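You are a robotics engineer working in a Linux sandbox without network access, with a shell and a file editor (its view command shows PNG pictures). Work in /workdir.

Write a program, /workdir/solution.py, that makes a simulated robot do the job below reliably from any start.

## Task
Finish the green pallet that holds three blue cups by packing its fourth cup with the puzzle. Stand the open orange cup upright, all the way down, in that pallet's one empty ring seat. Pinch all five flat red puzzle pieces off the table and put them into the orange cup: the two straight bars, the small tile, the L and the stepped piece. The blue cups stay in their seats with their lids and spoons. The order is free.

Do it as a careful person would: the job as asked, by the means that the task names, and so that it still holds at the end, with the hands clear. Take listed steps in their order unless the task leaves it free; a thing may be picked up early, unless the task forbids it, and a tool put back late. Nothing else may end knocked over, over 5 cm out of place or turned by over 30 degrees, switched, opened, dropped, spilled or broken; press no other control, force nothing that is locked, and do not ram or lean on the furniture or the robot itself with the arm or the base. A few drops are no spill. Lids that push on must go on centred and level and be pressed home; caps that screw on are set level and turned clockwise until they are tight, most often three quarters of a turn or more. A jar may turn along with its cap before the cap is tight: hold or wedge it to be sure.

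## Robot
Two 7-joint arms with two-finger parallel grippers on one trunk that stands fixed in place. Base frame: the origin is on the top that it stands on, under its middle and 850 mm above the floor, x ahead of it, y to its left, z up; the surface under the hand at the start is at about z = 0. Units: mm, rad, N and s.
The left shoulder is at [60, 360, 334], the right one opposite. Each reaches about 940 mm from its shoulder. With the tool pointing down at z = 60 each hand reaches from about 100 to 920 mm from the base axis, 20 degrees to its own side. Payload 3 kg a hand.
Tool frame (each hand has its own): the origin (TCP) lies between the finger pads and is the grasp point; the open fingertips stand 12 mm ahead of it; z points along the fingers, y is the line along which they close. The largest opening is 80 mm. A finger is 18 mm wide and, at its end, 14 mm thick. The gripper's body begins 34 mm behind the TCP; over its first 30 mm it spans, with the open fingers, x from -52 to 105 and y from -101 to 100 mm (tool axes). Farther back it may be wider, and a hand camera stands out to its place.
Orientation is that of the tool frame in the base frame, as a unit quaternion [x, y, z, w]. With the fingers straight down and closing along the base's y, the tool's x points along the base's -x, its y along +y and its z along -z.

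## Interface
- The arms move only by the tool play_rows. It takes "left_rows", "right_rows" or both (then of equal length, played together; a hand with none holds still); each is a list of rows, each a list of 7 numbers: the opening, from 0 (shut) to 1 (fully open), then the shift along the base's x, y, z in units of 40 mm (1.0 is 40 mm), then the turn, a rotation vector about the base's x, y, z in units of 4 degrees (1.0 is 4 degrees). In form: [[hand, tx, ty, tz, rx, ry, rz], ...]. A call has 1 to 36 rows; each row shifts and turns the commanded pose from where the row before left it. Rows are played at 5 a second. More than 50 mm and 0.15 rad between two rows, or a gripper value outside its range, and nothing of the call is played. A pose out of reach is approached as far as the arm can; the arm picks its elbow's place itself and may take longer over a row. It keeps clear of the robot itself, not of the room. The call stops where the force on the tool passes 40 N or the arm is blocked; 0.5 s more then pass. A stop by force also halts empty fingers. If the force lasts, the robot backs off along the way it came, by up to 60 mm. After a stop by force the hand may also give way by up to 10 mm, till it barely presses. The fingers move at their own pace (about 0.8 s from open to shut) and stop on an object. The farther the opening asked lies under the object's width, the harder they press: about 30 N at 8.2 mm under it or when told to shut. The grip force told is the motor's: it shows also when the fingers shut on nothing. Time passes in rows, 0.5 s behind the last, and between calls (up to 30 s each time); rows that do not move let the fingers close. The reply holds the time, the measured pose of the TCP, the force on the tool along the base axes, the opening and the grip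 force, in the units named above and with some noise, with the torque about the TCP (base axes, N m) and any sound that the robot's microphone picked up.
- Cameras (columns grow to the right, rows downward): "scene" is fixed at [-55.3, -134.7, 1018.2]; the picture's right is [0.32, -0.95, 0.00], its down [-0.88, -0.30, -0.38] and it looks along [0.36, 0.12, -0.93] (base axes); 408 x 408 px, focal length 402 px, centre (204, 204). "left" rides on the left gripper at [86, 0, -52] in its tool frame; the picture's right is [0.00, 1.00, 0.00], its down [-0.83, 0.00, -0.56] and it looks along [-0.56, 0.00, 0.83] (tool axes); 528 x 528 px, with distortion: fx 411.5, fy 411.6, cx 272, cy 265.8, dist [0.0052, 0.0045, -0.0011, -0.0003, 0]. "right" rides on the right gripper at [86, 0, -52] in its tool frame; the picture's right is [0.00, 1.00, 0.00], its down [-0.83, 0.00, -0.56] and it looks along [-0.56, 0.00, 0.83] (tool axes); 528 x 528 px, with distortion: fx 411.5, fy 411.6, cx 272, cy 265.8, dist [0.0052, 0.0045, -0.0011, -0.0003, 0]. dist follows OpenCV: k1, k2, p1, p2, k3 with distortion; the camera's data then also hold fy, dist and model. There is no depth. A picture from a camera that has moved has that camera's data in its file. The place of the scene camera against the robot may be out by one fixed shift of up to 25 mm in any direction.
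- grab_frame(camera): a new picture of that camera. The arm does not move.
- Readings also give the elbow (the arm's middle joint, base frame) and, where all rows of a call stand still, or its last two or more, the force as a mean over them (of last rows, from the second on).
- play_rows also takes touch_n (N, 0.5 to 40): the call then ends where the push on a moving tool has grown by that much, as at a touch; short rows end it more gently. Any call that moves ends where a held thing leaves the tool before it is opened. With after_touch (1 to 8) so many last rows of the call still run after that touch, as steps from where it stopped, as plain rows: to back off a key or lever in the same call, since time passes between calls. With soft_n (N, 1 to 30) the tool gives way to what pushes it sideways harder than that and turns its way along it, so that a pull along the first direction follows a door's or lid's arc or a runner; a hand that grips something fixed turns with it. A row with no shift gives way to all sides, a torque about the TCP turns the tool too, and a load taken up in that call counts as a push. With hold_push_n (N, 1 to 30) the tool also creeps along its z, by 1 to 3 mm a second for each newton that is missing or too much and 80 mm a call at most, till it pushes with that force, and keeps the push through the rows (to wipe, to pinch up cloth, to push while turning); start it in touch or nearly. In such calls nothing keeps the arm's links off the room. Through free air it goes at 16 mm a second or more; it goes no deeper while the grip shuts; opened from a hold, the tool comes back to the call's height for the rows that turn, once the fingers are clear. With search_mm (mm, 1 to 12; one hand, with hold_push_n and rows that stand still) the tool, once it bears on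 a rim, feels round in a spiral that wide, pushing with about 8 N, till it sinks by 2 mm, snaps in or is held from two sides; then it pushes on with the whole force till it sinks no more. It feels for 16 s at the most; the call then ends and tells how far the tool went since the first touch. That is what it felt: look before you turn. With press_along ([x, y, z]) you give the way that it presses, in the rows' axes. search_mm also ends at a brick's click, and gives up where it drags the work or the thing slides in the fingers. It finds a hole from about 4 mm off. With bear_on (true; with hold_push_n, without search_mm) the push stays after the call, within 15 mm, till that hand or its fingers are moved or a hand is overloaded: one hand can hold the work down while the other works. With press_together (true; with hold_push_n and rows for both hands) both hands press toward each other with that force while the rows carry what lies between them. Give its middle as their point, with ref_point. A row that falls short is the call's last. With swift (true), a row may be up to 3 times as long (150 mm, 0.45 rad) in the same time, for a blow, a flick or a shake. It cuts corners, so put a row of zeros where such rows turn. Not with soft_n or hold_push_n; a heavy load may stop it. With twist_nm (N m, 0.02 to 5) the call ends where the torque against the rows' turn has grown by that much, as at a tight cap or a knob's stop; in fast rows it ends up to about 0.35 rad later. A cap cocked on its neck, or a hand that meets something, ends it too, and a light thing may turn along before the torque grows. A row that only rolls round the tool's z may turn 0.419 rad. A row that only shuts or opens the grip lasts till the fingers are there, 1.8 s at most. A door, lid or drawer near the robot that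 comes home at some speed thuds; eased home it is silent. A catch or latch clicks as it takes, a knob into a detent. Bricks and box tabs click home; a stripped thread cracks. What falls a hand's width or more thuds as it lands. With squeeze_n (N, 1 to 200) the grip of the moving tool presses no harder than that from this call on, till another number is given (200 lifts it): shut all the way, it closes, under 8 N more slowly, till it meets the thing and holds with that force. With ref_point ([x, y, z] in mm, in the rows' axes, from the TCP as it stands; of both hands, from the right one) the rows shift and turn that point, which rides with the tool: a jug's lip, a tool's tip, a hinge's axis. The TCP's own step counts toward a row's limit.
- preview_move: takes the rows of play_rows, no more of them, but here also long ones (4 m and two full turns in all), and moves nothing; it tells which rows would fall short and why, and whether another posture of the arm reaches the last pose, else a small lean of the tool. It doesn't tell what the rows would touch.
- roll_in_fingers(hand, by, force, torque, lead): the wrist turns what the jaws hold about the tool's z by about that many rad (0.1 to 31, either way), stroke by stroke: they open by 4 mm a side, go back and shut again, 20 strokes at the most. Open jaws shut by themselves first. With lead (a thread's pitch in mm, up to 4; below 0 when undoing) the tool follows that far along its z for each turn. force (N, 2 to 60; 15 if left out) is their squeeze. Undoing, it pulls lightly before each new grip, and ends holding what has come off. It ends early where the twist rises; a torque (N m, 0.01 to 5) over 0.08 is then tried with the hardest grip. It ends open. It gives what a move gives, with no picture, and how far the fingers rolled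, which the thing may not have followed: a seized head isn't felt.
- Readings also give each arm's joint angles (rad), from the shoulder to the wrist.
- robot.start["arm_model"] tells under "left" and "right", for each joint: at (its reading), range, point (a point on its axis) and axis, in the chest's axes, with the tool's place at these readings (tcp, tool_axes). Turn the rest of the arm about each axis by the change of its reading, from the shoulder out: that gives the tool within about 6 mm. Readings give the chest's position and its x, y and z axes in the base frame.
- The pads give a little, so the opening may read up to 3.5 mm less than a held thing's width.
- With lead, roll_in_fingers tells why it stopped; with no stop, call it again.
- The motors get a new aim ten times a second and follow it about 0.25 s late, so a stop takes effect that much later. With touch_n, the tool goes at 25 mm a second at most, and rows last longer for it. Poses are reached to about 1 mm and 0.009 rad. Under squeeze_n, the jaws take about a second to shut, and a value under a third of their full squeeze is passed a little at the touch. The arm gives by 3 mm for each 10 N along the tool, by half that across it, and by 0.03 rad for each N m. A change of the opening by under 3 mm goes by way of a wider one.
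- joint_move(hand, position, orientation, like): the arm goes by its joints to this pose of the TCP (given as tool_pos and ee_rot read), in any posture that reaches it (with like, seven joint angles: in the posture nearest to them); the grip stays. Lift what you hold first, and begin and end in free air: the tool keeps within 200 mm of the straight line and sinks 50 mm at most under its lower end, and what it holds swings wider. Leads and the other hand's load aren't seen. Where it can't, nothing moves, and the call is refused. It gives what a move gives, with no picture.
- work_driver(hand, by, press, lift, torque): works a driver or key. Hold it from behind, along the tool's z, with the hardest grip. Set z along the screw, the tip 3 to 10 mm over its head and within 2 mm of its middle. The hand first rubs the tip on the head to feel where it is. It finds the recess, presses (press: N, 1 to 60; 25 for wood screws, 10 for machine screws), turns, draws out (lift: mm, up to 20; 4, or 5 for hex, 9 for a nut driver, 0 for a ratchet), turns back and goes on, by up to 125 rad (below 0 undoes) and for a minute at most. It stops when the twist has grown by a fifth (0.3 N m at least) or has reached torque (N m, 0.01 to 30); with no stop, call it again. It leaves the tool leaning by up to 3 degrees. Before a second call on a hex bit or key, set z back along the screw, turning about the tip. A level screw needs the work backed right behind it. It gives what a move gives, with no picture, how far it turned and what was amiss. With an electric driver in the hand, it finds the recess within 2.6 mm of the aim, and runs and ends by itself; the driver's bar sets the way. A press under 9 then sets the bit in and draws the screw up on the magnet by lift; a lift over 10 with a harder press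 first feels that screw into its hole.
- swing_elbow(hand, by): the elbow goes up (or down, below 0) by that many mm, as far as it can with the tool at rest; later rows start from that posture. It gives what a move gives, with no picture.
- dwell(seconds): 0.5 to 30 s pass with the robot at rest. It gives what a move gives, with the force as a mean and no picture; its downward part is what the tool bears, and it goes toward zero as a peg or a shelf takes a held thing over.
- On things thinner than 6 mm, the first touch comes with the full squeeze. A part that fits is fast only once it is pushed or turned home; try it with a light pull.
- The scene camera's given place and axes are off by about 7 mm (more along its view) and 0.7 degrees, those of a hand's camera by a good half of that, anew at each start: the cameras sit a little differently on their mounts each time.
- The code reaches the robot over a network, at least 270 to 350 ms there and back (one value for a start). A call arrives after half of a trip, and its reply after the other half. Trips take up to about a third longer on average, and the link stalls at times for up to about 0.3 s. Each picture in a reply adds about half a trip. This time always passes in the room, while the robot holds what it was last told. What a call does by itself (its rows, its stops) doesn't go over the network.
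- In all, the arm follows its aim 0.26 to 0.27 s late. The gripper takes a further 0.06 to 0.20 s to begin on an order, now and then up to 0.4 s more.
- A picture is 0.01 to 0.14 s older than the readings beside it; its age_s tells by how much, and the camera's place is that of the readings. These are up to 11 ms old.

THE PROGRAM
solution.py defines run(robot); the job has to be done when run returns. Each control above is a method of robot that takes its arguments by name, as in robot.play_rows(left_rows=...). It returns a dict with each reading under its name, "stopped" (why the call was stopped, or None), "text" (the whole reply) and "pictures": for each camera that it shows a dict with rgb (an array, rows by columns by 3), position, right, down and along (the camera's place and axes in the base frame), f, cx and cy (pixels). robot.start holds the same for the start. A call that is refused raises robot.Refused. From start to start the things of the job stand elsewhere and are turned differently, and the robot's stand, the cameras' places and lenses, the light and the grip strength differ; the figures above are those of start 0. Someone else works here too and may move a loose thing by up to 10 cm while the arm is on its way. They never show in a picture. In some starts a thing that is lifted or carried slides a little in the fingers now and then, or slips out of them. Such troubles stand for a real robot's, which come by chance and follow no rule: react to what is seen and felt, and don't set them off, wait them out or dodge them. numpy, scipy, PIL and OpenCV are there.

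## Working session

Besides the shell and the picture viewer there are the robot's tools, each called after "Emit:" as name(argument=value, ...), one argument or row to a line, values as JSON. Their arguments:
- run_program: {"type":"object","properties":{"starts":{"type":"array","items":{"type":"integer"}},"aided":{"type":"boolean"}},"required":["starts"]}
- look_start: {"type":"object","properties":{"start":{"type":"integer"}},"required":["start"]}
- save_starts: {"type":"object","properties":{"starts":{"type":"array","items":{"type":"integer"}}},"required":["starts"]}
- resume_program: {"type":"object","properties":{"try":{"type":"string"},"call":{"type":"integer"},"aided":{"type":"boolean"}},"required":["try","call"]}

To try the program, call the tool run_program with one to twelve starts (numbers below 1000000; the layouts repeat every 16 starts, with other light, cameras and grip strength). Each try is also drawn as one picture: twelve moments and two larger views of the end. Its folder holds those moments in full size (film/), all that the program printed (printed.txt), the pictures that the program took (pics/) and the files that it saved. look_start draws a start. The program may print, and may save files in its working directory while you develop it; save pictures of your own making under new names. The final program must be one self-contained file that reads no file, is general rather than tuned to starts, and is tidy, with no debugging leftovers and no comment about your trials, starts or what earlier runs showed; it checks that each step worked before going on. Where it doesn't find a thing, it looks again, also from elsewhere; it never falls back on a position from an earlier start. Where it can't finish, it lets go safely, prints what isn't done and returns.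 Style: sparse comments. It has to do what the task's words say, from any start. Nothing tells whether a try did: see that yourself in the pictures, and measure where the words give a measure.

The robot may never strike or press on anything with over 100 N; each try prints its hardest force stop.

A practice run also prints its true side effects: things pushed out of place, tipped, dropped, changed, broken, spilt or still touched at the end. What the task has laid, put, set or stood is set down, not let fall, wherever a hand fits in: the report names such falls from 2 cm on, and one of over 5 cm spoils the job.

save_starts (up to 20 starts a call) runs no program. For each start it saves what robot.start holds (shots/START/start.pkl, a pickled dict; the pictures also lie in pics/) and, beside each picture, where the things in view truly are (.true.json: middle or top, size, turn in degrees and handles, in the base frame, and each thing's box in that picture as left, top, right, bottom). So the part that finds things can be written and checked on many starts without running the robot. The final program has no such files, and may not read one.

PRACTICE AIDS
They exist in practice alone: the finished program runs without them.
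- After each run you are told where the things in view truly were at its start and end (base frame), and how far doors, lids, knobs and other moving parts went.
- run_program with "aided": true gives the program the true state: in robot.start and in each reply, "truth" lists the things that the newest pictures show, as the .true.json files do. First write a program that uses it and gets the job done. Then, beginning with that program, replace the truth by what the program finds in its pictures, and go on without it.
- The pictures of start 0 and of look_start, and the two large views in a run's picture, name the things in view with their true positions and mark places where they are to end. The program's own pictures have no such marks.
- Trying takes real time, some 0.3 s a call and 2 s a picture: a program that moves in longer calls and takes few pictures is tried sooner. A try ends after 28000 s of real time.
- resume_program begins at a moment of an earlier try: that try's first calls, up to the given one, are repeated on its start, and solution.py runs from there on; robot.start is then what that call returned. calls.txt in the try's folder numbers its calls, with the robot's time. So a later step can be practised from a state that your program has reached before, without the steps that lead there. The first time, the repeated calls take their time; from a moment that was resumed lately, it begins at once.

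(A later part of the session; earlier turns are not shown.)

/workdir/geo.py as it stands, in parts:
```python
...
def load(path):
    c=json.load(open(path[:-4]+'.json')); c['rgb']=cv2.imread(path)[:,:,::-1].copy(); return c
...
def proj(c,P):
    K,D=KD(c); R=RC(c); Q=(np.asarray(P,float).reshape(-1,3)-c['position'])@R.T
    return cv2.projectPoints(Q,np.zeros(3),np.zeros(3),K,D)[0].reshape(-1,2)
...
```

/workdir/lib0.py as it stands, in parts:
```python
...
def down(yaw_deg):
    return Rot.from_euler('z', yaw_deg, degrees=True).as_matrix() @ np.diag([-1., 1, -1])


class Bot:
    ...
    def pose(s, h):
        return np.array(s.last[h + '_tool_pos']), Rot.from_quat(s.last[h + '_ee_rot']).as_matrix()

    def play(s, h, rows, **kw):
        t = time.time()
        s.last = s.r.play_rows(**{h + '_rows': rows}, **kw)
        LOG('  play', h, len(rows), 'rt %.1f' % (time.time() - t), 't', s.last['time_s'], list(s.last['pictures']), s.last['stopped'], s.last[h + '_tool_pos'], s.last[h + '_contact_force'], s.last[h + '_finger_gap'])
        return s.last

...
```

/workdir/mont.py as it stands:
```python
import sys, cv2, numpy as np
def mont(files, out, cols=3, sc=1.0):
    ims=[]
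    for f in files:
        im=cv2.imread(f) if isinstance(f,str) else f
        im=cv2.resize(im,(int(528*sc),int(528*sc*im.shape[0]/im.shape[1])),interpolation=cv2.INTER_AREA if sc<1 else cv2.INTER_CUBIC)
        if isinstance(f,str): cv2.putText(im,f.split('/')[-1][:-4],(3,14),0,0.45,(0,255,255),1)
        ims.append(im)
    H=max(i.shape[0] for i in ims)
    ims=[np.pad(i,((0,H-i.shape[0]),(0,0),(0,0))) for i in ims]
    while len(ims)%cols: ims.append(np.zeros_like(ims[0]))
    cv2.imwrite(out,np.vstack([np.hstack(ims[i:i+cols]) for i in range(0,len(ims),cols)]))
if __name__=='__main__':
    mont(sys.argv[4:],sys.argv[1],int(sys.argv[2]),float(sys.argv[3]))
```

View /workdir/tmp/m.png

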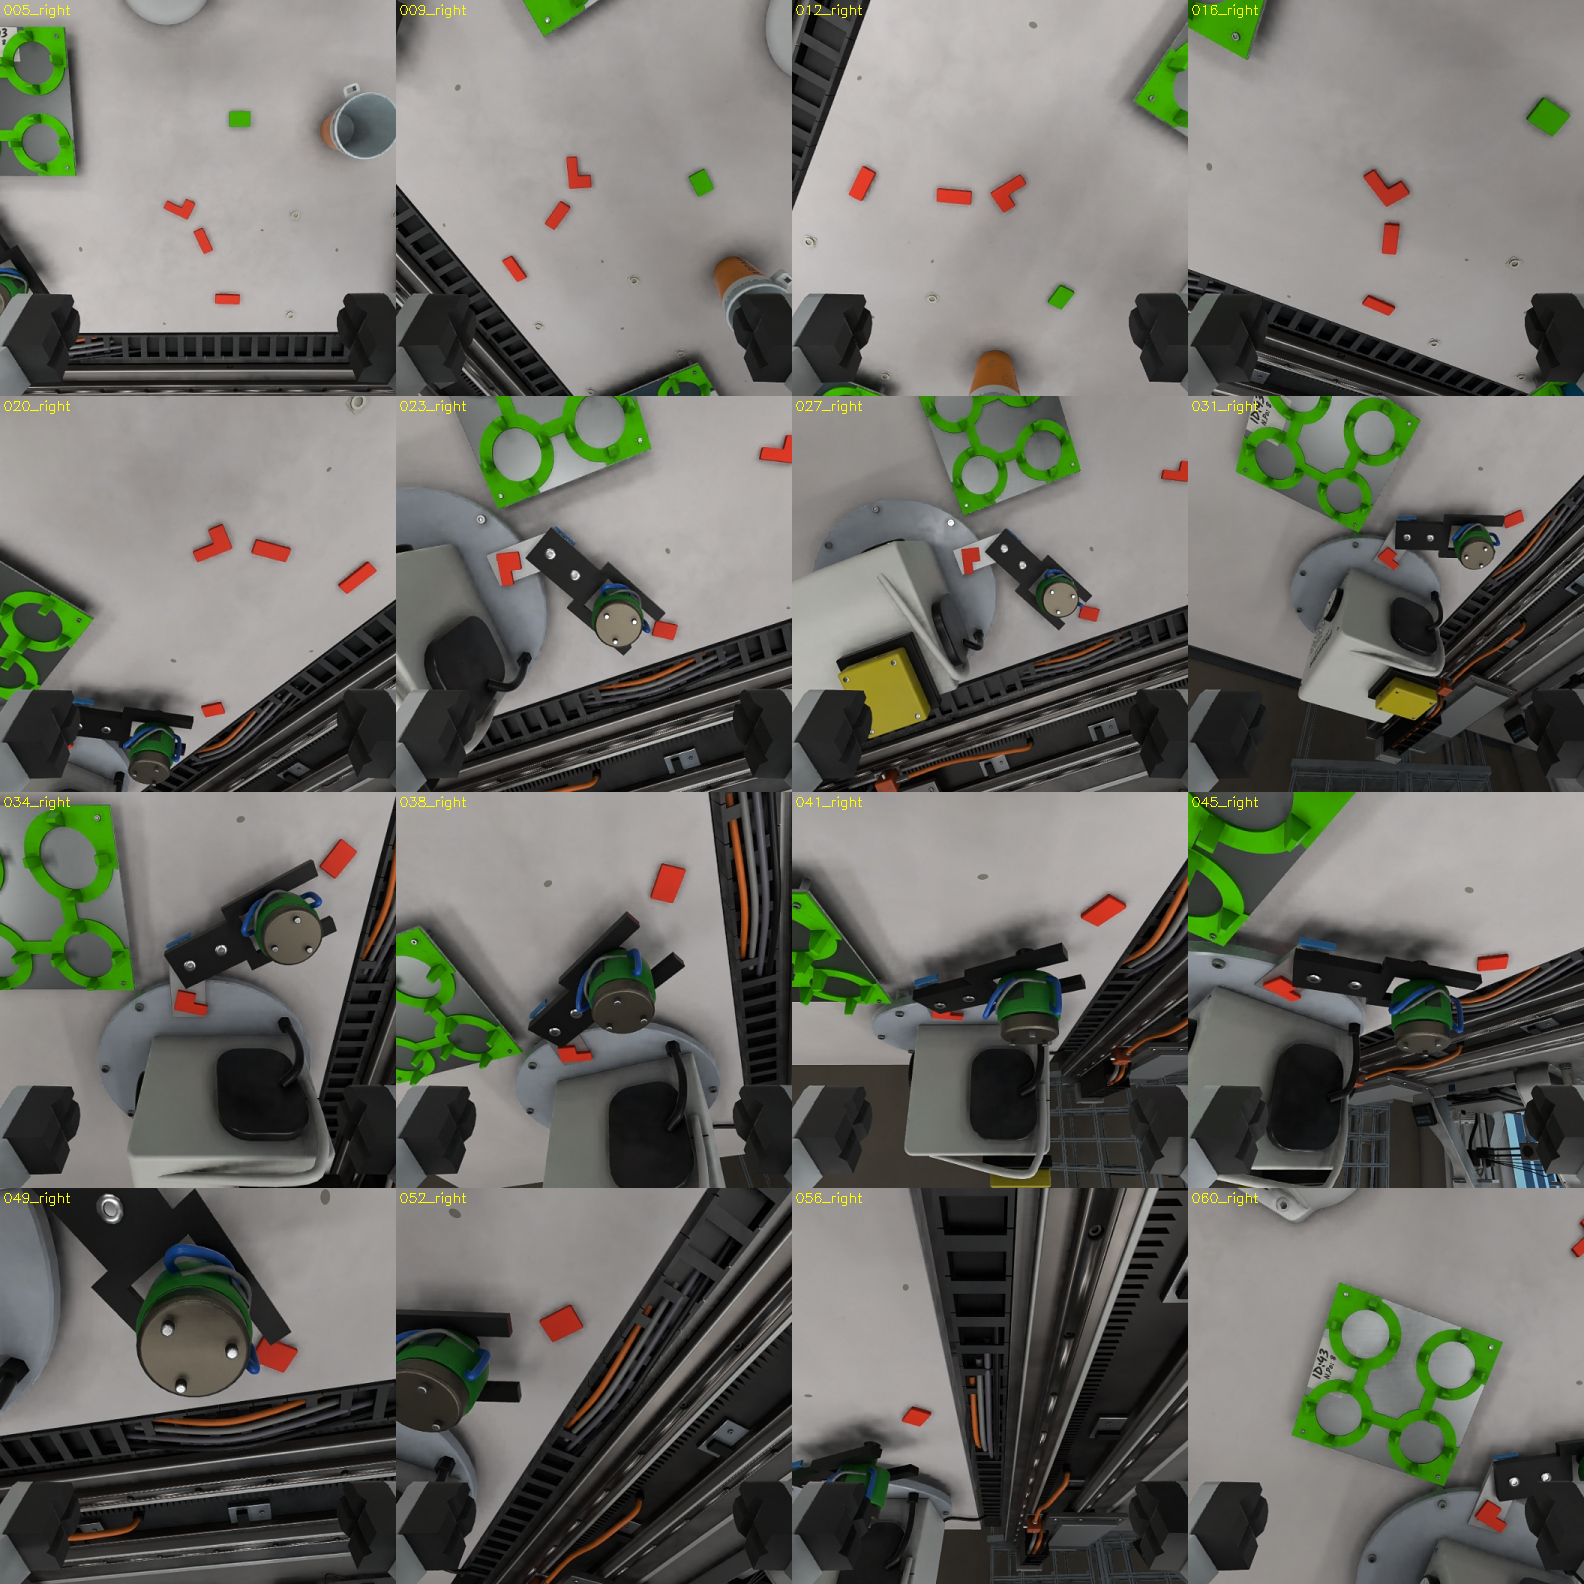

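```bash
cd /workdir && cat runs/008_start15/solution.py | sed -n 52,120p; python3 - <<'E'
import json,glob
for s in range(16):
    seen={}
    for f in glob.glob(f'shots/{s}/pics/*.true.json'):
        for t in json.load(open(f))['things']:
            c=t.get('centre') or t.get('top')
            seen[(t['name'],tuple(c))]=t
    print('==',s)
    for (n,c),t in sorted(seen.items()):
        if 'puzzle' in n or 'pallet' in n or (n=='cup' and c[2]<60) or 'suction' in n:
            print('  ',n,c,t.get('yaw'),t.get('size') if 'pallet' in n else '')
E
```

```text
def run(robot):
    b = Bot(robot)
    def L(h,*a):
        b.look(h,*a)
        b.play(h,[[b.open[h],0,0,0,0,0,0]])
        robot.grab_frame(camera=h)
    def pv(h, p, R):
        p0, R0 = b.pose(h)
        mid = np.array([p[0], p[1], 200.])
        w = np.degrees(Rot.from_matrix(R @ R0.T).as_rotvec()) / 4
        rows = [[1, *map(float, (mid - p0) / 40), *map(float, w)], [1, *map(float, (np.array(p) - mid) / 40), 0, 0, 0]]
        print('PV', h, p, np.round(np.degrees(np.arctan2(-R[1, 0], -R[0, 0]))), robot.preview_move(**{h + '_rows': rows})['text'])
    b.move('left', [300, 330, 450], down(0))
    h = 'right'
    L(h, [400, -300, 0], 520, 0, 80)
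    L(h, [400, -300, 0], 450, 60, 70)
    L(h, [420, -330, 0], 400, 120, 70)
    L(h, [420, -330, 0], 350, 30, 60)
    L(h, [450, -400, 0], 400, -50, 60)
    L(h, [500, -620, 50], 400, -20, 75)
    L(h, [500, -700, 50], 520, -20, 80)
    L(h, [450, -750, 100], 560, -60, 50)
    L(h, [450, -700, 50], 380, -90, 60)
    L(h, [500, -620, 50], 330, -110, 50)
    L(h, [500, -620, 50], 330, -90, 25)
    L(h, [500, -620, 50], 330, -40, 30)
    L(h, [620, -620, 0], 300, -10, 55)
    L(h, [660, -600, 0], 330, -60, 55)
    L(h, [690, -500, 0], 330, -90, 35)
    L(h, [250, -600, 30], 400, -70, 80)
    b.move(h, [400, -300, 300], down(0))
    for p in ([198, -333, 13], [110, -195, 13], [203, -235, 13], [186, -181, 13], [244, -458, 13]):
        for yaw in (0, 90, 170):
            pv(h, p, down(yaw))
    b.move(h, [300, -520, 450], down(-30))
    h = 'left'
    L(h, [550, 350, 50], 560, 0, 60)
    L(h, [600, 500, 100], 560, 40, 45)
    L(h, [450, 100, 30], 450, -40, 80)
    b.move(h, [400, 0, 350], down(-70))
    L(h, [60, -100, 100], 450, -160, 45)
    b.move(h, [350, -100, 300], down(-90))
    for p in ([198, -333, 13], [110, -195, 13], [203, -235, 13]):
        for yaw in (0, -90, -180):
            pv(h, p, down(yaw))
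    robot.grab_frame(camera='scene')
== 0
   L-shaped puzzle piece (339.0, -80.0, 3.0) 62.0 
   cup (215.0, -57.0, 48.0) -48.0 
   cup pallet (569.0, -498.0, 25.0) -45.0 [203.0, 213.0, 51.0]
   loaded pallet front right seat (239.0, 119.0, 27.0) -45.0 [59.0, 59.0]
   puzzle bar (497.0, -67.0, 3.0) -164.0 
   puzzle bar (562.0, -218.0, 3.0) -25.0 
   puzzle tile (336.0, -237.0, 3.0) -45.0 
   puzzle tile (378.0, -284.0, 3.0) -159.0 
   stepped puzzle piece (397.0, -428.0, 3.0) -162.0 
== 1
   L-shaped puzzle piece (198.0, -124.0, 3.0) -86.0 
   cup (349.0, -34.0, 48.0) -4.0 
   cup pallet (250.0, -605.0, 25.0) -90.0 [203.0, 213.0, 51.0]
   loaded pallet front right seat (453.0, 221.0, 27.0) -90.0 [59.0, 59.0]
   puzzle bar (445.0, -175.0, 3.0) 85.0 
   puzzle bar (573.0, -398.0, 3.0) -155.0 
   puzzle tile (270.0, -99.0, 3.0) -90.0 
   puzzle tile (540.0, -478.0, 3.0) 108.0 
   stepped puzzle piece (248.0, -298.0, 3.0) -54.0 
   suction tool (525.0, -608.0, 60.0) -152.0 
== 2
   L-shaped puzzle piece (376.0, -303.0, 3.0) 3.0 
   cup (411.0, -6.0, 48.0) -152.0 
   cup pallet (250.0, -555.0, 25.0) -90.0 [203.0, 213.0, 51.0]
   loaded pallet front right seat (453.0, 234.0, 27.0) -90.0 [59.0, 59.0]
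   puzzle bar (386.0, -420.0, 3.0) -36.0 
   puzzle bar (409.0, -185.0, 3.0) 133.0 
   puzzle tile (577.0, -353.0, 3.0) 100.0 
   stepped puzzle piece (203.0, -235.0, 3.0) -72.0 
   suction tool (525.0, -558.0, 60.0) -152.0 
== 3
   L-shaped puzzle piece (429.0, -175.0, 3.0) 5.0 
   cup (361.0, -57.0, 48.0) 176.0 
   cup pallet (250.0, -555.0, 25.0) -90.0 [203.0, 213.0, 51.0]
   loaded pallet front right seat (421.0, 190.0, 27.0) -90.0 [59.0, 59.0]
   puzzle bar (367.0, -207.0, 3.0) -5.0 
   puzzle bar (464.0, -402.0, 3.0) 133.0 
   puzzle tile (389.0, -439.0, 3.0) -7.0 
   stepped puzzle piece (567.0, -439.0, 3.0) -136.0 
   suction tool (524.0, -558.0, 60.0) -152.0 
== 4
   L-shaped puzzle piece (261.0, -169.0, 3.0) -32.0 
   cup (440.0, -63.0, 48.0) -7.0 
   cup pallet (510.0, 140.0, 25.0) -90.0 [203.0, 213.0, 51.0]
   loaded pallet front right seat (453.0, 86.0, 27.0) -90.0 [59.0, 59.0]
   puzzle bar (465.0, -547.0, 3.0) -165.0 
   puzzle bar (535.0, -541.0, 3.0) 70.0 
   puzzle tile (244.0, -458.0, 3.0) 41.0 
   stepped puzzle piece (626.0, -584.0, 3.0) -177.0 
== 5
   L-shaped puzzle piece (195.0, -303.0, 3.0) 13.0 
   cup (310.0, -30.0, 48.0) -52.0 
   loaded pallet front right seat (330.0, 190.0, 27.0) -90.0 [59.0, 59.0]
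   puzzle bar (361.0, -306.0, 3.0) -106.0 
   puzzle bar (624.0, -163.0, 3.0) -114.0 
   puzzle tile (110.0, -195.0, 3.0) 175.0 
   stepped puzzle piece (254.0, -134.0, 3.0) -53.0 
== 6
   L-shaped puzzle piece (370.0, -383.0, 3.0) -73.0 
   cup (404.0, -40.0, 48.0) 22.0 
   cup pallet (250.0, -605.0, 25.0) -90.0 [203.0, 213.0, 51.0]
   loaded pallet front right seat (453.0, 245.0, 27.0) -90.0 [59.0, 59.0]
   puzzle bar (509.0, -437.0, 3.0) 18.0 
   puzzle bar (571.0, -142.0, 3.0) -138.0 
   puzzle tile (587.0, -335.0, 3.0) -161.0 
   stepped puzzle piece (293.0, -297.0, 3.0) -27.0 
   suction tool (525.0, -608.0, 60.0) -152.0 
== 7
   L-shaped puzzle piece (198.0, -333.0, 3.0) 30.0 
   cup (298.0, 26.0, 48.0) 72.0 
   loaded pallet front right seat (453.0, 232.0, 27.0) -90.0 [59.0, 59.0]
   puzzle bar (486.0, -234.0, 3.0) -116.0 
   puzzle bar (564.0, -24.0, 3.0) 88.0 
   puzzle tile (316.0, -359.0, 3.0) 159.0 
   stepped puzzle piece (566.0, -285.0, 3.0) -50.0 
   suction tool (525.0, -558.0, 60.0) -152.0 
== 8
   L-shaped puzzle piece (527.0, -392.0, 3.0) -143.0 
   cup (340.0, -17.0, 48.0) -20.0 
   loaded pallet front right seat (398.0, 140.0, 27.0) -90.0 [59.0, 59.0]
   puzzle bar (444.0, -333.0, 3.0) 169.0 
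   puzzle bar (530.0, -289.0, 3.0) -86.0 
   puzzle tile (393.0, -402.0, 3.0) -134.0 
   stepped puzzle piece (398.0, -217.0, 3.0) 116.0 
   suction tool (525.0, -608.0, 60.0) -152.0 
== 9
   L-shaped puzzle piece (373.0, -283.0, 3.0) 161.0 
   cup (229.0, -54.0, 48.0) 108.0 
   cup pallet (423.0, 194.0, 25.0) -90.0 [203.0, 213.0, 51.0]
   loaded pallet front right seat (366.0, 140.0, 27.0) -90.0 [59.0, 59.0]
   puzzle bar (384.0, -208.0, 3.0) -29.0 
   puzzle bar (446.0, -88.0, 3.0) 119.0 
   puzzle tile (346.0, -601.0, 3.0) -127.0 
   stepped puzzle piece (542.0, -425.0, 3.0) -176.0 
   suction tool (474.0, -608.0, 60.0) -152.0 
== 10
   L-shaped puzzle piece (569.0, -245.0, 3.0) 57.0 
   cup (278.0, -89.0, 48.0) -159.0 
   loaded pallet front right seat (453.0, 127.0, 27.0) -90.0 [59.0, 59.0]
   puzzle bar (508.0, -402.0, 3.0) -86.0 
   puzzle bar (513.0, -166.0, 3.0) 61.0 
   puzzle tile (285.0, -359.0, 3.0) -11.0 
   stepped puzzle piece (516.0, -327.0, 3.0) 12.0 
== 11
   L-shaped puzzle piece (509.0, -158.0, 3.0) 4.0 
   cup (342.0, -169.0, 48.0) 88.0 
   cup pallet (510.0, 175.0, 25.0) -90.0 [203.0, 213.0, 51.0]
   loaded pallet front right seat (453.0, 121.0, 27.0) -90.0 [59.0, 59.0]
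   puzzle bar (420.0, -249.0, 3.0) -49.0 
   puzzle bar (556.0, -374.0, 3.0) 124.0 
   puzzle tile (255.0, -285.0, 3.0) -101.0 
   stepped puzzle piece (664.0, -660.0, -5.0) -86.0 
   suction tool (525.0, -558.0, 60.0) -152.0 
== 12
   L-shaped puzzle piece (291.0, -444.0, 3.0) 41.0 
   cup (307.0, 7.0, 48.0) 158.0 
   cup pallet (250.0, -605.0, 25.0) -90.0 [203.0, 213.0, 51.0]
   loaded pallet front right seat (347.0, 140.0, 27.0) -90.0 [59.0, 59.0]
   puzzle bar (278.0, -252.0, 3.0) 100.0 
   puzzle bar (492.0, -181.0, 3.0) 109.0 
   stepped puzzle piece (540.0, -466.0, 3.0) -148.0 
   suction tool (525.0, -608.0, 60.0) -152.0 
== 13
   L-shaped puzzle piece (329.0, -321.0, 3.0) 64.0 
   cup (278.0, -65.0, 48.0) -92.0 
   cup pallet (460.0, 145.0, 25.0) -90.0 [203.0, 213.0, 51.0]
   puzzle bar (381.0, -296.0, 3.0) 89.0 
   puzzle bar (455.0, -474.0, 3.0) -67.0 
   puzzle tile (528.0, -280.0, 3.0) -156.0 
   stepped puzzle piece (470.0, -405.0, 3.0) -172.0 
   suction tool (475.0, -608.0, 60.0) -152.0 
== 14
   L-shaped puzzle piece (186.0, -181.0, 3.0) 94.0 
   cup (392.0, 98.0, 48.0) 74.0 
   loaded pallet front right seat (453.0, 233.0, 27.0) -90.0 [59.0, 59.0]
   puzzle bar (452.0, -381.0, 3.0) -79.0 
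   puzzle bar (604.0, -430.0, 3.0) 137.0 
   puzzle tile (450.0, -156.0, 3.0) -36.0 
   stepped puzzle piece (338.0, -107.0, 3.0) -39.0 
   suction tool (524.0, -558.0, 60.0) -152.0 
== 15
   L-shaped puzzle piece (409.0, -346.0, 3.0) 63.0 
   cup (280.0, -95.0, 48.0) -159.0 
   loaded pallet front right seat (453.0, 71.0, 27.0) -90.0 [59.0, 59.0]
   puzzle bar (470.0, -307.0, 3.0) 24.0 
   puzzle bar (576.0, -265.0, 3.0) -92.0 
   puzzle tile (594.0, -556.0, 3.0) 57.0 
   stepped puzzle piece (430.0, -719.0, 41.0) 166.0 
   suction tool (524.0, -608.0, 60.0) -152.0 
```

```bash
cd /workdir && cat pvsum.py; ls runs/009_start8; python3 pvsum.py runs/009_start8/log.txt | cut -c1-200 | head -60; grep -m3 'fall short' runs/009_start8/log.txt | cut -c1-700; ls runs/007_start2/pics runs/006_start2/pics | grep png | tr '\n' ' '
```

```text
import sys,re,collections
T=collections.OrderedDict(); ts=[]
for l in open(sys.argv[1]):
    if l.startswith('PV|'):
        _,h,p,yaw,laz,lean,t,x=l.strip().split('|'); ts.append(float(t))
        if 'every row' in x: c='OK'
        else:
            m=re.search(r'row (\d+): ([^;]*); short by ([\d.]+) mm and ([\d.]+)',x)
            why=m.group(2); why='arm' if 'other arm' in why else 'body' if 'body' in why else 'j'+''.join(re.findall(r'\d',why.split('at its')[0])) if 'joint' in why else why[:6]
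            c='r%s:%s/%d%s'%(m.group(1),why,float(m.group(3)),'*' if 'another' in x else '')
        T.setdefault((h,p,laz,lean),[]).append(c)
for k,v in T.items(): print('%-26s'%' '.join(k),' '.join('%-12s'%c for c in v))
print(sum(ts)/len(ts),max(ts))
calls.txt
film
film.png
log.txt
pics
printed.txt
solution.py
right 198,-333 11 0        r3:j4/121    r3:j4/119    r3:j4/117    r3:j4/119    r3:j4/118    r3:j4/120    r3:body/140 
right 198,-333 11 15       r3:j4/49     r3:body/51   r3:body/51   r3:j4/50     r3:body/49   r3:body/49   r3:j47/70*  
right 198,-333 11 30       r4:body/51   OK           r4:body/39   OK           r3:j4/11     OK           OK          
right 203,-235 41 0        r3:j4/67     r3:j4/65*    r3:j4/65     r3:j4/67*    r3:j4/64     r3:j4/67*    r3:j4/110*  
right 203,-235 41 15       OK           OK           OK           OK           OK           OK           r3:j4/33*   
right 203,-235 41 30       OK           OK           OK           OK           OK           OK           OK          
right 248,-298 18 0        r3:j4/57     r3:j4/57*    r3:j4/56     r3:j4/57*    r3:j4/55     r3:j4/58*    r3:body/89* 
right 248,-298 18 15       OK           OK           OK           OK           OK           OK           r3:j47/11*  
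right 248,-298 18 30       OK           OK           OK           OK           OK           OK           OK          
right 285,-359 0 0         r3:j4/26*    r3:j4/27*    r3:j4/24*    r3:j4/25*    r3:j4/24*    r3:j4/27*    r3:body/57* 
right 285,-359 0 15        OK           OK           OK           OK           OK           OK           OK          
right 285,-359 0 30        OK           OK           OK           OK           OK           OK           OK          
right 244,-458 -28 0       r3:j4/45*    r3:j4/46*    r3:j4/45*    r3:j4/45*    r3:j4/46*    r3:j4/44*    r3:body/76* 
right 244,-458 -28 15      OK           OK           OK           OK           OK           OK           r4:j147/4*  
right 244,-458 -28 30      OK           OK           OK           OK           OK           OK           OK          
right 110,-195 73 0        r3:j4/86     r3:j4/86     r3:j4/86     r3:j4/84*    r3:j4/83     r3:j4/85*    r3:j4/125*  
right 110,-195 73 15       r3:j4/14     r3:j4/14*    r3:j4/14     r3:j4/8*     r3:j4/9      r3:j4/9*     r3:body/38* 
right 110,-195 73 30       OK           OK           OK           OK           OK           OK           OK          
right 316,-359 0 0         OK           OK           OK           OK           OK           OK           r3:j47/25*  
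right 316,-359 0 15        OK           OK           OK           OK           OK           OK           OK          
right 316,-359 0 30        OK           OK           OK           OK           OK           OK           OK          
left 198,-333 0 0          r3:arm/80    r3:body/69   r3:arm/40    r3:arm/50    r3:body/81   r3:body/71   r3:body/70   r3:arm/91   
left 198,-333 11 20        r3:arm/25    r3:arm/24    OK           OK           r3:arm/49    r4:body/57   r3:body/12   r3:arm/9    
left 198,-333 100 20       r3:body/56   r3:body/60   r3:body/13   r3:body/13   r3:body/56   r3:body/61   r3:body/50   r3:body/55  
left 195,-303 0 0          r3:body/55   r3:body/65   r3:arm/40    r3:arm/60    r3:arm/70    r3:arm/81    r3:body/55   r3:body/70  
left 195,-303 22 20        r3:body/9    r3:body/12   OK           OK           r3:arm/20    r3:arm/24    r3:body/12   r3:body/9   
left 195,-303 100 20       r3:body/27   r3:body/49   r4:body/29   r4:body/42   r3:body/28   r3:body/51   r3:body/21   r3:body/43  
left 110,-195 0 0          r3:body/35   r3:body/31   r3:body/35   r3:arm/14*   r3:arm/15*   r3:body/32   r3:body/34   r3:arm/13*  
left 110,-195 73 20        r4:body/17   OK           r4:body/24   OK           OK           OK           r4:body/25   OK          
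left 110,-195 100 20       r4:body/37   OK           r4:body/36   OK           OK           OK           r4:body/40   OK          
left 203,-235 0 0          OK           r3:body/15   OK           OK           OK           r3:body/18   OK           r3:body/22  
left 203,-235 41 20        OK           OK           OK           OK           OK           OK           OK           OK          
left 203,-235 100 20       OK           r4:body/9    OK           OK           OK           r4:body/15   OK           r4:body/10  
left 248,-298 0 0          r3:arm/4     OK           OK           OK           r3:body/9    OK           r3:body/10   r3:arm/18   
left 248,-298 18 20        OK           OK           OK           OK           OK           OK           OK           OK          
left 248,-298 100 20       OK           OK           OK           OK           OK           OK           OK           r4:body/58  
left 285,-359 0 0          OK           OK           OK           OK           OK           OK           OK           r3:arm/19*  
left 285,-359 0 20         OK           OK           OK           OK           OK           OK           OK           OK          
left 285,-359 100 20       OK           OK           OK           OK           OK           OK           OK           OK          
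left 244,-458 0 0          r3:arm/111   r3:arm/111   r3:arm/111   r3:arm/111   r3:arm/121   r3:arm/121   r3:arm/120   r3:arm/122  
left 244,-458 -28 20       r2:the ar/1  r2:the ar/1  r2:the ar/2  r2:the ar/1  r2:the ar/2  r2:the ar/2  r2:the ar/2  r2:the ar/2 
left 244,-458 100 20       r3:body/24   r4:body/35   r4:body/30   r3:body/3    r3:body/30   r3:body/12   r3:body/47   r3:arm/66   
0.7561904761904762 2.2
PV|right|198,-333|-78|11|0|0.6|right hand would fall short: row 3, 4 (row 3: joint 4 at its end (1 is at the shoulder); short by 121.0 mm and 0.0 rad; no clear posture reaches the last pose from here)
PV|right|198,-333|-33|11|0|1.2|right hand would fall short: row 3, 4 (row 3: joint 4 at its end (1 is at the shoulder); short by 119.0 mm and 0.0 rad; no clear posture reaches the last pose from here; it does with the tool turned by [-0.105, 0.506, 0.0] rad about the base axes)
PV|right|198,-333|11|11|0|0.8|right hand would fall short: row 3, 4 (row 3: joint 4 at its end (1 is at the shoulder); short by 117.0 mm and 0.0 rad; no clear posture reaches the last pose from here)
000_left.png 000_right.png 000_scene.png 005_left.png 008_left.png 012_left.png 017_left.png 020_left.png 024_left.png 029_right.png 033_right.png 038_right.png 041_right.png 045_right.png 052_right.png 054_right.png 058_right.png 059_left.png 061_scene.png 000_left.png 000_right.png 000_scene.png 006_right.png 013_right.png 017_right.png 019_right.png 023_right.png 026_right.png 031_right.png 038_right.png 042_right.png 044_right.png 048_right.png 050_right.png 055_right.png 062_right.png 066_right.png 068_right.png 072_right.png 074_right.png 078_left.png 080_left.png 084_left.png 087_left.png 089_scene.png 
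```

```bash
cd /workdir && python3 mont.py tmp/m.png 5 0.6 $(ls runs/007_start2/pics/*_right.png | tail -n +2) $(ls runs/006_start2/pics/*_right.png | tail -n +2)
```

```text
(no output)
```

View /workdir/tmp/m.png

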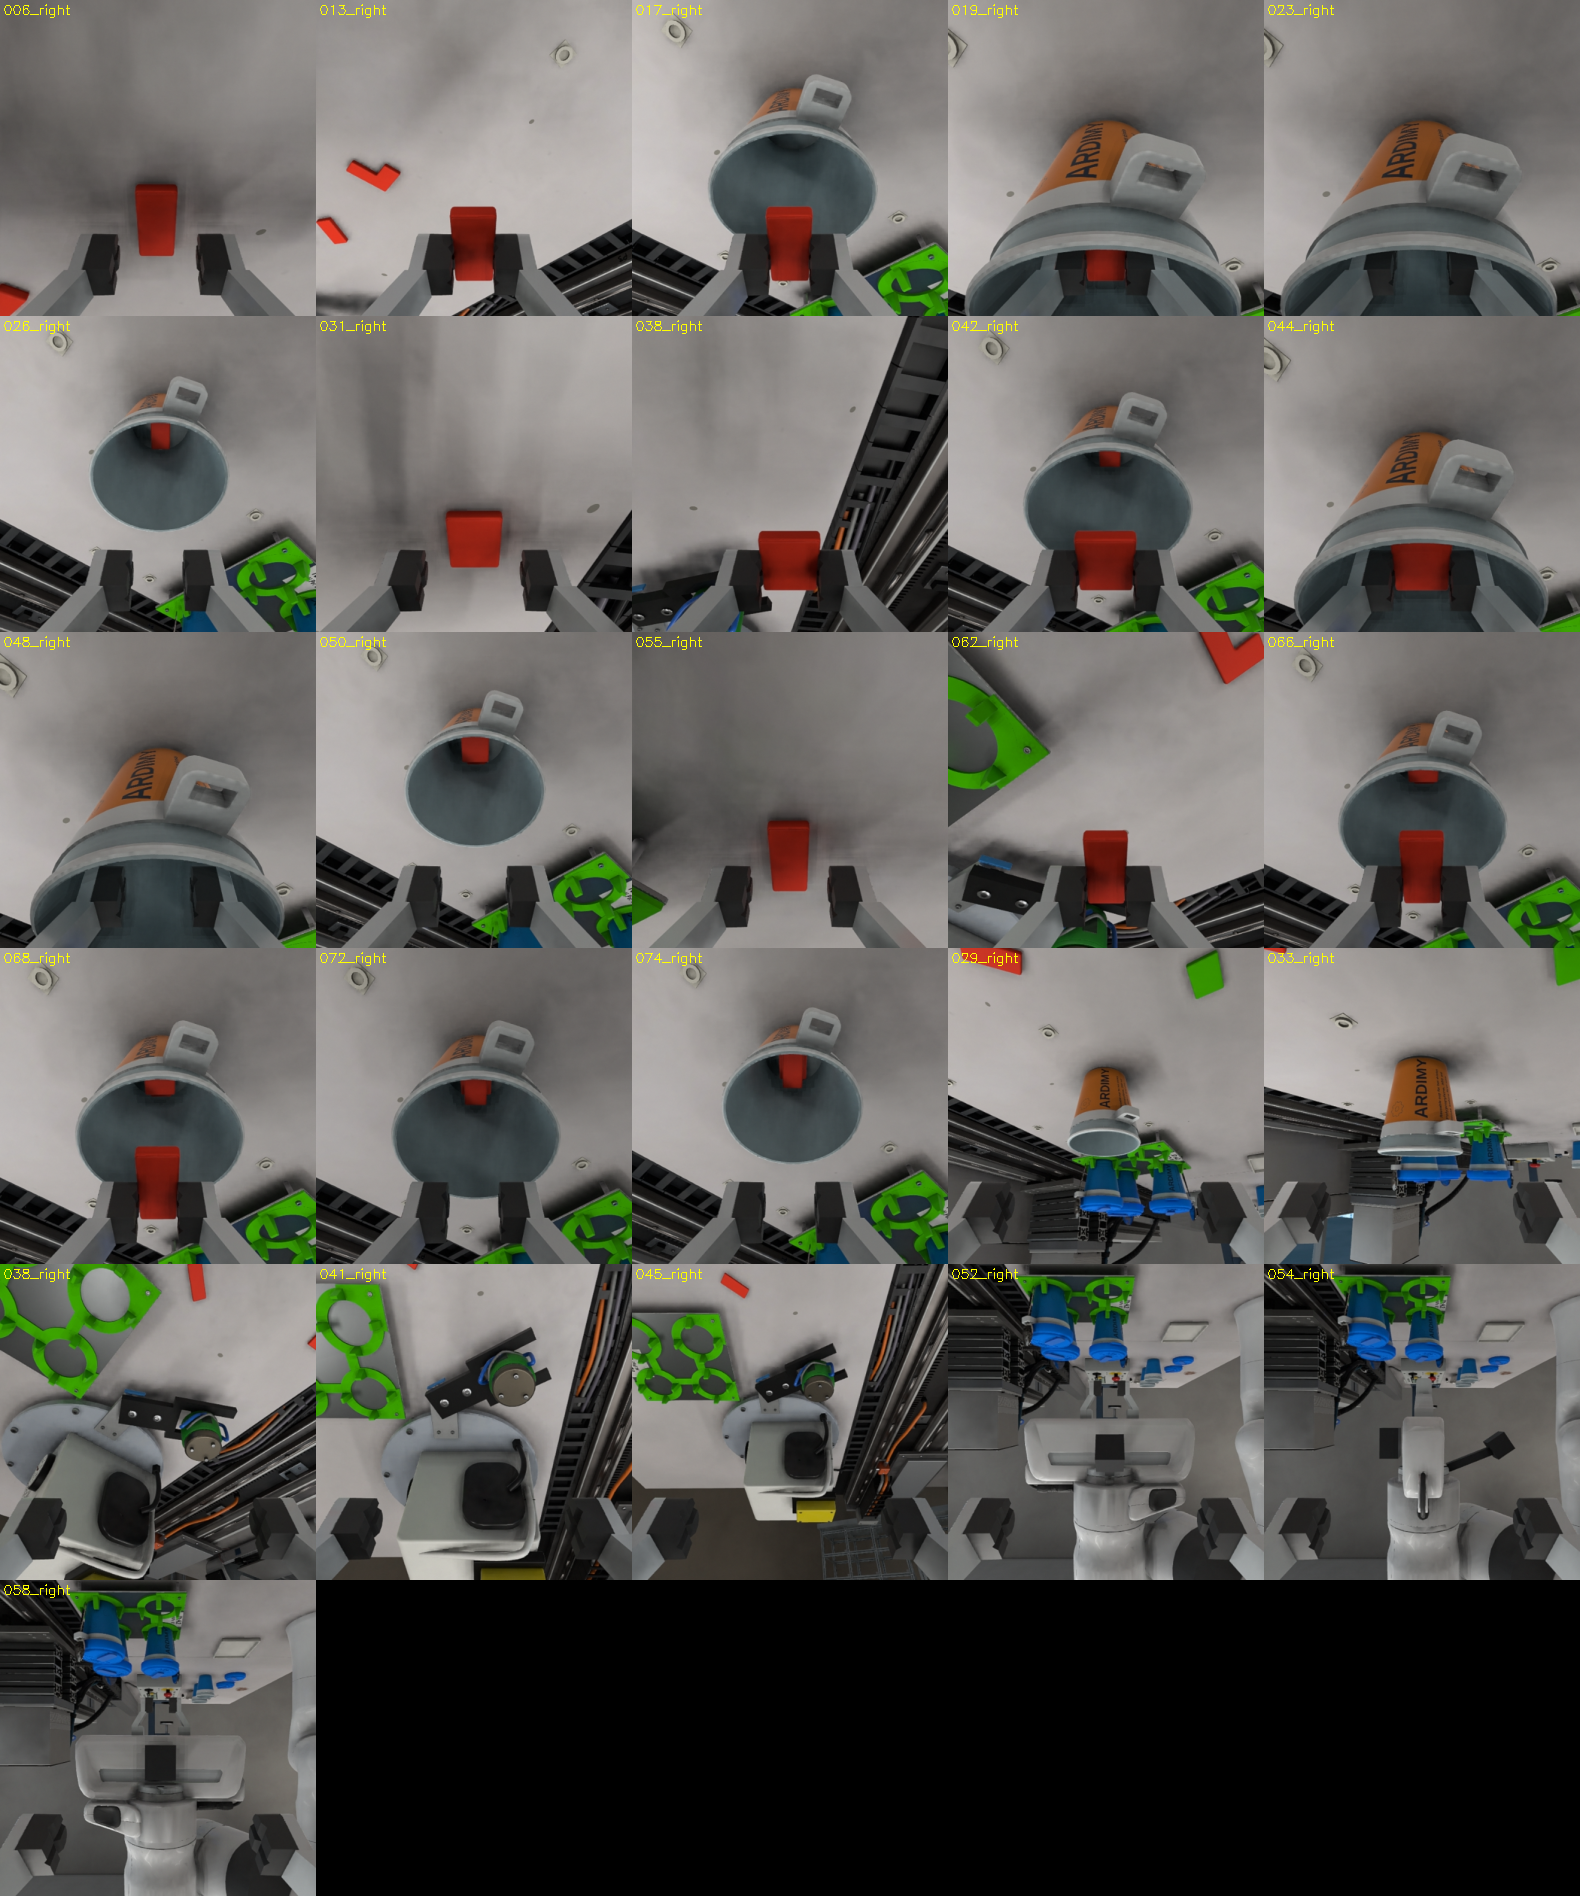

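```bash
cd /workdir && cat > main.py <<'EOF'
"""Seat the orange cup in the loaded pallet, then pinch the five red puzzle pieces into it.

Units are mm and degrees. A pose is [x, y, z, yaw, pitch, roll]; all angles 0 is fingers down.
A prism is [x, y, angle, half length, half width, corner radius, top] and reaches down for ever.
"""
import heapq
import itertools
from collections import namedtuple

import cv2
import numpy as np
from scipy.optimize import least_squares, minimize
from scipy.spatial.transform import Rotation

DOWN = np.diag([-1.0, 1.0, -1.0])
UP = np.array([0.0, 0.0, 1.0])
CAMERA_AT = np.array([86.0, 0.0, -52.0])
CAMERA_AXIS = np.array([-0.5626, 0.0, 0.8267])
CAMERA_ELEVATION = 55.8
FULL_GAP = 80.0
SQUEEZE = 25.0

PIECE_COUNT = 5
THICKNESS = 6.0
CUP_HEIGHT = 95.0
CUP_TAPER = 0.14
RIM_INNER, RIM_OUTER = 38.5, 41.0
LOOP_TOP = 79.0
PINCH_DEPTH = 12.0
SEAT_FLOOR = 27.0
RING_TOP = 29.5
POST_TOP = 51.0
LID_LEVEL = 124.0
SEATS = np.array([[-57.5, -52.5], [57.5, -52.5], [57.5, 52.5], [-57.5, 52.5]])


class Setback(Exception):
    """A step did not work. The job looks again and has another go."""


# ---------------------------------------------------------------- geometry

def heading(angle):
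    angle = np.radians(angle)
    return np.stack([np.cos(angle), np.sin(angle), np.zeros_like(angle)], axis=-1)


def bearing(vector):
    return np.degrees(np.arctan2(vector[1], vector[0]))


def wrap(angle, around=0.0):
    return (angle - around + 180) % 360 - 180 + around


def apart(a, b):
    return np.hypot(a[0] - b[0], a[1] - b[1])


def turned(xy, angle):
    c, s, _ = heading(angle)
    return np.asarray(xy, float) @ np.array([[c, s], [-s, c]])


def frame(pose):
    return Rotation.from_euler("ZYX", pose[3:], degrees=True).as_matrix() @ DOWN


def to_base(pose, points):
    return pose[:3] + points @ frame(pose).T


def to_tool(pose, points):
    return (points - pose[:3]) @ frame(pose)


def shifted(pose, by):
    return pose + np.r_[by, 0, 0, 0]


def pose_with(tool_point, target, yaw, pitch=0.0, roll=0.0):
    pose = np.array([0, 0, 0, yaw, pitch, roll], float)
    return shifted(pose, target - to_base(pose, np.asarray(tool_point, float)))


def view_pose(target, distance, yaw, elevation):
    return pose_with(CAMERA_AT + distance * CAMERA_AXIS, target, yaw, elevation - CAMERA_ELEVATION)


def between(a, b, step, turn):
    count = max(np.linalg.norm(b[:3] - a[:3]) / step, np.abs(b[3:] - a[3:]).sum() / turn, 1)
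    return list(np.linspace(a, b, int(np.ceil(count)) + 1)[1:])


def box(x, y, half_x, half_y, top=0.0, angle=0.0):
    return [x, y, angle, half_x, half_y, 0.0, top]


def disc(x, y, radius, top=0.0):
    return [x, y, 0.0, 0.0, 0.0, radius, top]


def laid(prisms, x, y, yaw, z=0.0):
    prisms = np.array(prisms, float)
    prisms[:, :2] = turned(prisms[:, :2], yaw) + [x, y]
    prisms[:, 2] += yaw
    prisms[:, 6] += z
    return prisms


def side_distances(points, prisms):
    c, s, _ = heading(prisms[:, 2]).T
    dx, dy = points[:, :1] - prisms[:, 0], points[:, 1:2] - prisms[:, 1]
    u, v = np.abs(dx * c + dy * s) - prisms[:, 3], np.abs(dy * c - dx * s) - prisms[:, 4]
    return np.hypot(np.maximum(u, 0), np.maximum(v, 0)) + np.minimum(np.maximum(u, v), 0) - prisms[:, 5]


def clearance(points, prisms, enough=40.0):
    """Least distance from the points to the prisms, negative inside."""
    middle = points.mean(axis=0, keepdims=True)
    spread = np.linalg.norm((points - middle)[:, :2], axis=1).max()
    near = side_distances(middle, prisms)[0] < spread + enough
    prisms = prisms[near & (prisms[:, 6] > points[:, 2].min() - enough)]
    if not len(prisms):
        return enough
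    points = points[points[:, 2] < prisms[:, 6].max() + enough]
    side, up = side_distances(points, prisms), points[:, 2:] - prisms[:, 6]
    distance = np.hypot(np.maximum(side, 0), np.maximum(up, 0)) + np.minimum(np.maximum(side, up), 0)
    return min(distance.min(), enough)


def shell(xs, ys, zs, step):
    axes = [np.linspace(lo, hi, int(np.ceil((hi - lo) / step)) + 1) for lo, hi in (xs, ys, zs)]
    points = np.stack(np.meshgrid(*axes), axis=-1).reshape(-1, 3)
    return points[((points == points.min(axis=0)) | (points == points.max(axis=0))).any(axis=1)]


def circle(radius, z, count=36):
    return radius * heading(np.arange(count) * 360 / count) + z * UP


# ---------------------------------------------------------------- models

HAND_BODY = np.vstack([
    shell((-23, 23), (-102, 102), (-60, -34), 11),
    shell((-31, 31), (-102, 102), (-148, -60), 24),
    shell((-52, -30), (-17, 17), (-82, -46), 12),
    shell((70, 108), (-15, 15), (-82, -48), 12),
    shell((31, 70), (-8, 8), (-98, -66), 16),
    shell((-44, 44), (-44, 44), (-260, -100), 32),
])


def finger_points(gap):
    points = []
    for z in (12, 6, 0, -5, -10, -15, -20, -25, -34):
        thick, wide = np.interp(z, [-25, -5], [26, 14.5]), np.interp(z, [-34, -5], [11, 9])
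        points += [(x * wide, side * (gap / 2 + y * thick), z)
                   for x in (-1, 0, 1) for y in (0, 0.5, 1) for side in (-1, 1)]
    return np.array(points)


def hand_points(gap):
    return np.vstack([finger_points(gap), HAND_BODY])


def cup_points(loop_angle):
    """The cup's outside, about the middle of its foot."""
    wall = [circle(26.5 + CUP_TAPER * z, z) for z in (0, 20, 40, 60, 80)] + [circle(RIM_OUTER, CUP_HEIGHT)]
    loop = shell((44, 58), (-10.5, 10.5), (65, LOOP_TOP), 7)
    return np.vstack(wall + [np.c_[turned(loop[:, :2], loop_angle), loop[:, 2]]])


class Pattern:
    """A flat outline as weighted points: +1 where its colour is, -1 just beside it."""

    def __init__(self, solid, band, step, holes=None, hidden=None):
        solid = np.array(solid, float)
        reach = (np.hypot(*solid[:, :2].T) + np.hypot(*solid[:, 3:5].T) + solid[:, 5]).max() + band
        line = (np.arange(-np.ceil(reach / step), np.ceil(reach / step)) + 0.5) * step
        points = np.stack(np.meshgrid(line, line), axis=-1).reshape(-1, 2)
        distance = side_distances(points, solid).min(axis=1)
        if holes:
            distance = np.maximum(distance, -side_distances(points, np.array(holes)).min(axis=1))
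        keep = distance < band
        if hidden:
            keep &= side_distances(points, np.array(hidden)).min(axis=1) > 0
        weights = np.clip(-2 * distance[keep] / step, -1, 1)
        self.points, self.weights = points[keep], weights / weights[weights > 0].sum()
        self.step, self.reach = step, reach + step


# A grip is (x, y, direction of closing, width, how little it is liked).
Shape = namedtuple("Shape", "name prisms grips pattern")
Piece = namedtuple("Piece", "shape x y z yaw")
Cup = namedtuple("Cup", "foot loop")


def shapes(name, boxes, grips):
    for flip in (1, -1) if len(boxes) > 1 else (1,):
        prisms = [box(x, flip * y, half_x, half_y, THICKNESS) for x, y, half_x, half_y in boxes]
        yield Shape(name, prisms, [(x, flip * y, *rest) for x, y, *rest in grips], Pattern(prisms, 7, 1.0))


SHAPES = [
    *shapes("bar", [(0, 0, 21.5, 8.5)],
            [(0, 0, 90, 17, 0), (10, 0, 90, 17, 2), (-10, 0, 90, 17, 2), (0, 0, 0, 43, 12)]),
    *shapes("tile", [(0, 0, 17, 12)],
            [(0, 0, 90, 24, 0), (7, 0, 90, 24, 2), (-7, 0, 90, 24, 2), (0, 0, 0, 34, 4)]),
    *shapes("L", [(0, -8.5, 22.5, 7), (13.5, 0, 9, 15.5)],
            [(-10, -8.5, 90, 14, 0), (-15, -8.5, 90, 14, 2), (13.5, 0, 90, 31, 3),
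             (13.5, 12, 0, 18, 6), (0, -8.5, 0, 45, 12)]),
    *shapes("stepped piece", [(0, 7, 21, 7.5), (9.75, 0, 11.25, 14.5)],
            [(9.75, 0, 90, 29, 0), (-15, 7, 90, 15, 2), (9.75, -13.5, 0, 22.5, 9), (0, 7, 0, 42, 10)]),
]

PALLET = [box(0, 0, 106.5, 101.5, 30)] + [
    box(*(seat + 37 * heading(angle)[:2]), 7.5, 5.5, POST_TOP, angle) for seat in SEATS for angle in (0, 90, 180, 270)]
PALLET_RINGS = Pattern([disc(*seat, 44) for seat in SEATS], 8, 2.5, holes=[disc(*seat, 29.5) for seat in SEATS])
SEAT_RING = Pattern([disc(0, 0, 60)], 7, 1.0, holes=[disc(0, 0, 29.5)],
                    hidden=[box(*(65 * heading(angle)[:2]), 27, 65, angle=angle) for angle in range(0, 360, 15)])
# The three lids about the empty seat, for either kind of corner that this seat can be.
LID_PLACES = [(SEATS[1:] - SEATS[0]) * [1, flip] for flip in (1, -1)]
LID_PATTERNS = [Pattern([disc(*place, 46) for place in places], 15, 2.5) for places in LID_PLACES]

# The suction tool's stand, the vacuum unit behind it and the table's edge, about the tool's axis.
HOLDER = [box(-78, -43, 40, 24, 50, 27.5), box(1, -1, 49.5, 38.5, 49.5, 27.5)]
HOLDER_PATTERN = Pattern(HOLDER, 10, 2.5, hidden=[disc(0, 0, 36), box(27, 13, 35, 23, angle=27.5)])
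STATION = HOLDER + [
    disc(0, 0, 30, 113), disc(0, 0, 35, 100), disc(-36, -4, 8, 90), disc(22, 26, 9, 100),
    box(-111, -29, 14, 9, 27), box(-101, -85.5, 21, 45.5, 37.5), disc(-77.5, -240, 159, 35),
    box(-57, -260, 92, 97, 208), box(-19, -165, 43, 20, 190), disc(16, -141, 20, 145),
    box(-10, -170, 50, 24, 235), box(-10, -230, 45, 50, 261),
    box(-886, 0, 1000, 2000, 0), box(285, 0, 100, 2000, 28),
]
ROBOT_STAND = np.array([disc(60, -360, 80, 420), disc(60, 360, 80, 420), disc(-10, 0, 60, 1000)])


def piece_prisms(piece):
    return laid(piece.shape.prisms, piece.x, piece.y, piece.yaw, piece.z)


def piece_corners(piece):
    return np.array([(*(turned((u * half_x, v * half_y), angle) + (x, y)), top - down)
                     for x, y, angle, half_x, half_y, _, top in piece_prisms(piece)
                     for u in (-1, 1) for v in (-1, 1) for down in (0, THICKNESS)])


def cup_prisms(cup):
    x, y, z = cup.foot
    return laid([disc(0, 0, RIM_OUTER, CUP_HEIGHT), box(49, 0, 9, 10.5, LOOP_TOP)], x, y, cup.loop, z)


# ---------------------------------------------------------------- seeing

class View:
    """One picture of a hand camera, sorted into colours."""

    def __init__(self, picture, gap, mount):
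        self.focal = np.array([picture["f"], picture.get("fy", picture["f"])], float)
        self.centre = np.array([picture["cx"], picture["cy"]], float) - 0.5
        self.given_place = np.array(picture["position"], float)
        self.given_axes = Rotation.from_matrix([picture[k] for k in ("right", "down", "along")]).as_matrix()
        self.remount(mount)

        matrix = np.array([[self.focal[0], 0, self.centre[0]], [0, self.focal[1], self.centre[1]], [0, 0, 1]])
        rgb = np.ascontiguousarray(np.asarray(picture["rgb"])[..., :3], np.float32)
        rgb = cv2.undistort(rgb, matrix, np.array(picture.get("dist", np.zeros(5)), float))
        rgb = cv2.GaussianBlur(rgb, (0, 0), 0.6) + 1
        grey = rgb[(rgb.max(axis=2) < 1.25 * rgb.min(axis=2)) & (rgb.min(axis=2) > 70)]
        table = np.percentile(grey, 70, axis=0) if len(grey) > 5000 else np.full(3, 160.0)
        r, g, b = np.moveaxis(rgb / table.astype(np.float32), 2, 0)
        warm = (r > 1.4 * g) & (r > 1.6 * b) & (r > 0.25)
        yellowness = (g - b) / np.maximum(r - b, 1e-3)
        self.pale = np.minimum(np.minimum(r, g), b)
        self.masks = {
            "red": warm & (r > 1.65 * g) & (yellowness < 0.2),
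            "orange": warm & (yellowness > 0.24),
            "green": (g > 1.3 * r) & (g > 1.6 * b) & (r > b) & (g > 0.15),
            "blue": (b > 1.7 * r) & (b > 1.2 * g) & (b > 0.25),
            "black": np.maximum(np.maximum(r, g), b) < 0.4,
        }
        rows, columns = np.indices(r.shape)
        self.seen = (rows < self.centre[1] + 0.26 * self.focal[1]) | (
            np.abs(columns - self.centre[0]) < self.focal[0] * gap / 220 - 6)
        self.seen[:3] = self.seen[-3:] = self.seen[:, :3] = self.seen[:, -3:] = False

    def remount(self, mount):
        self.place = self.given_place + mount[:3] @ self.given_axes
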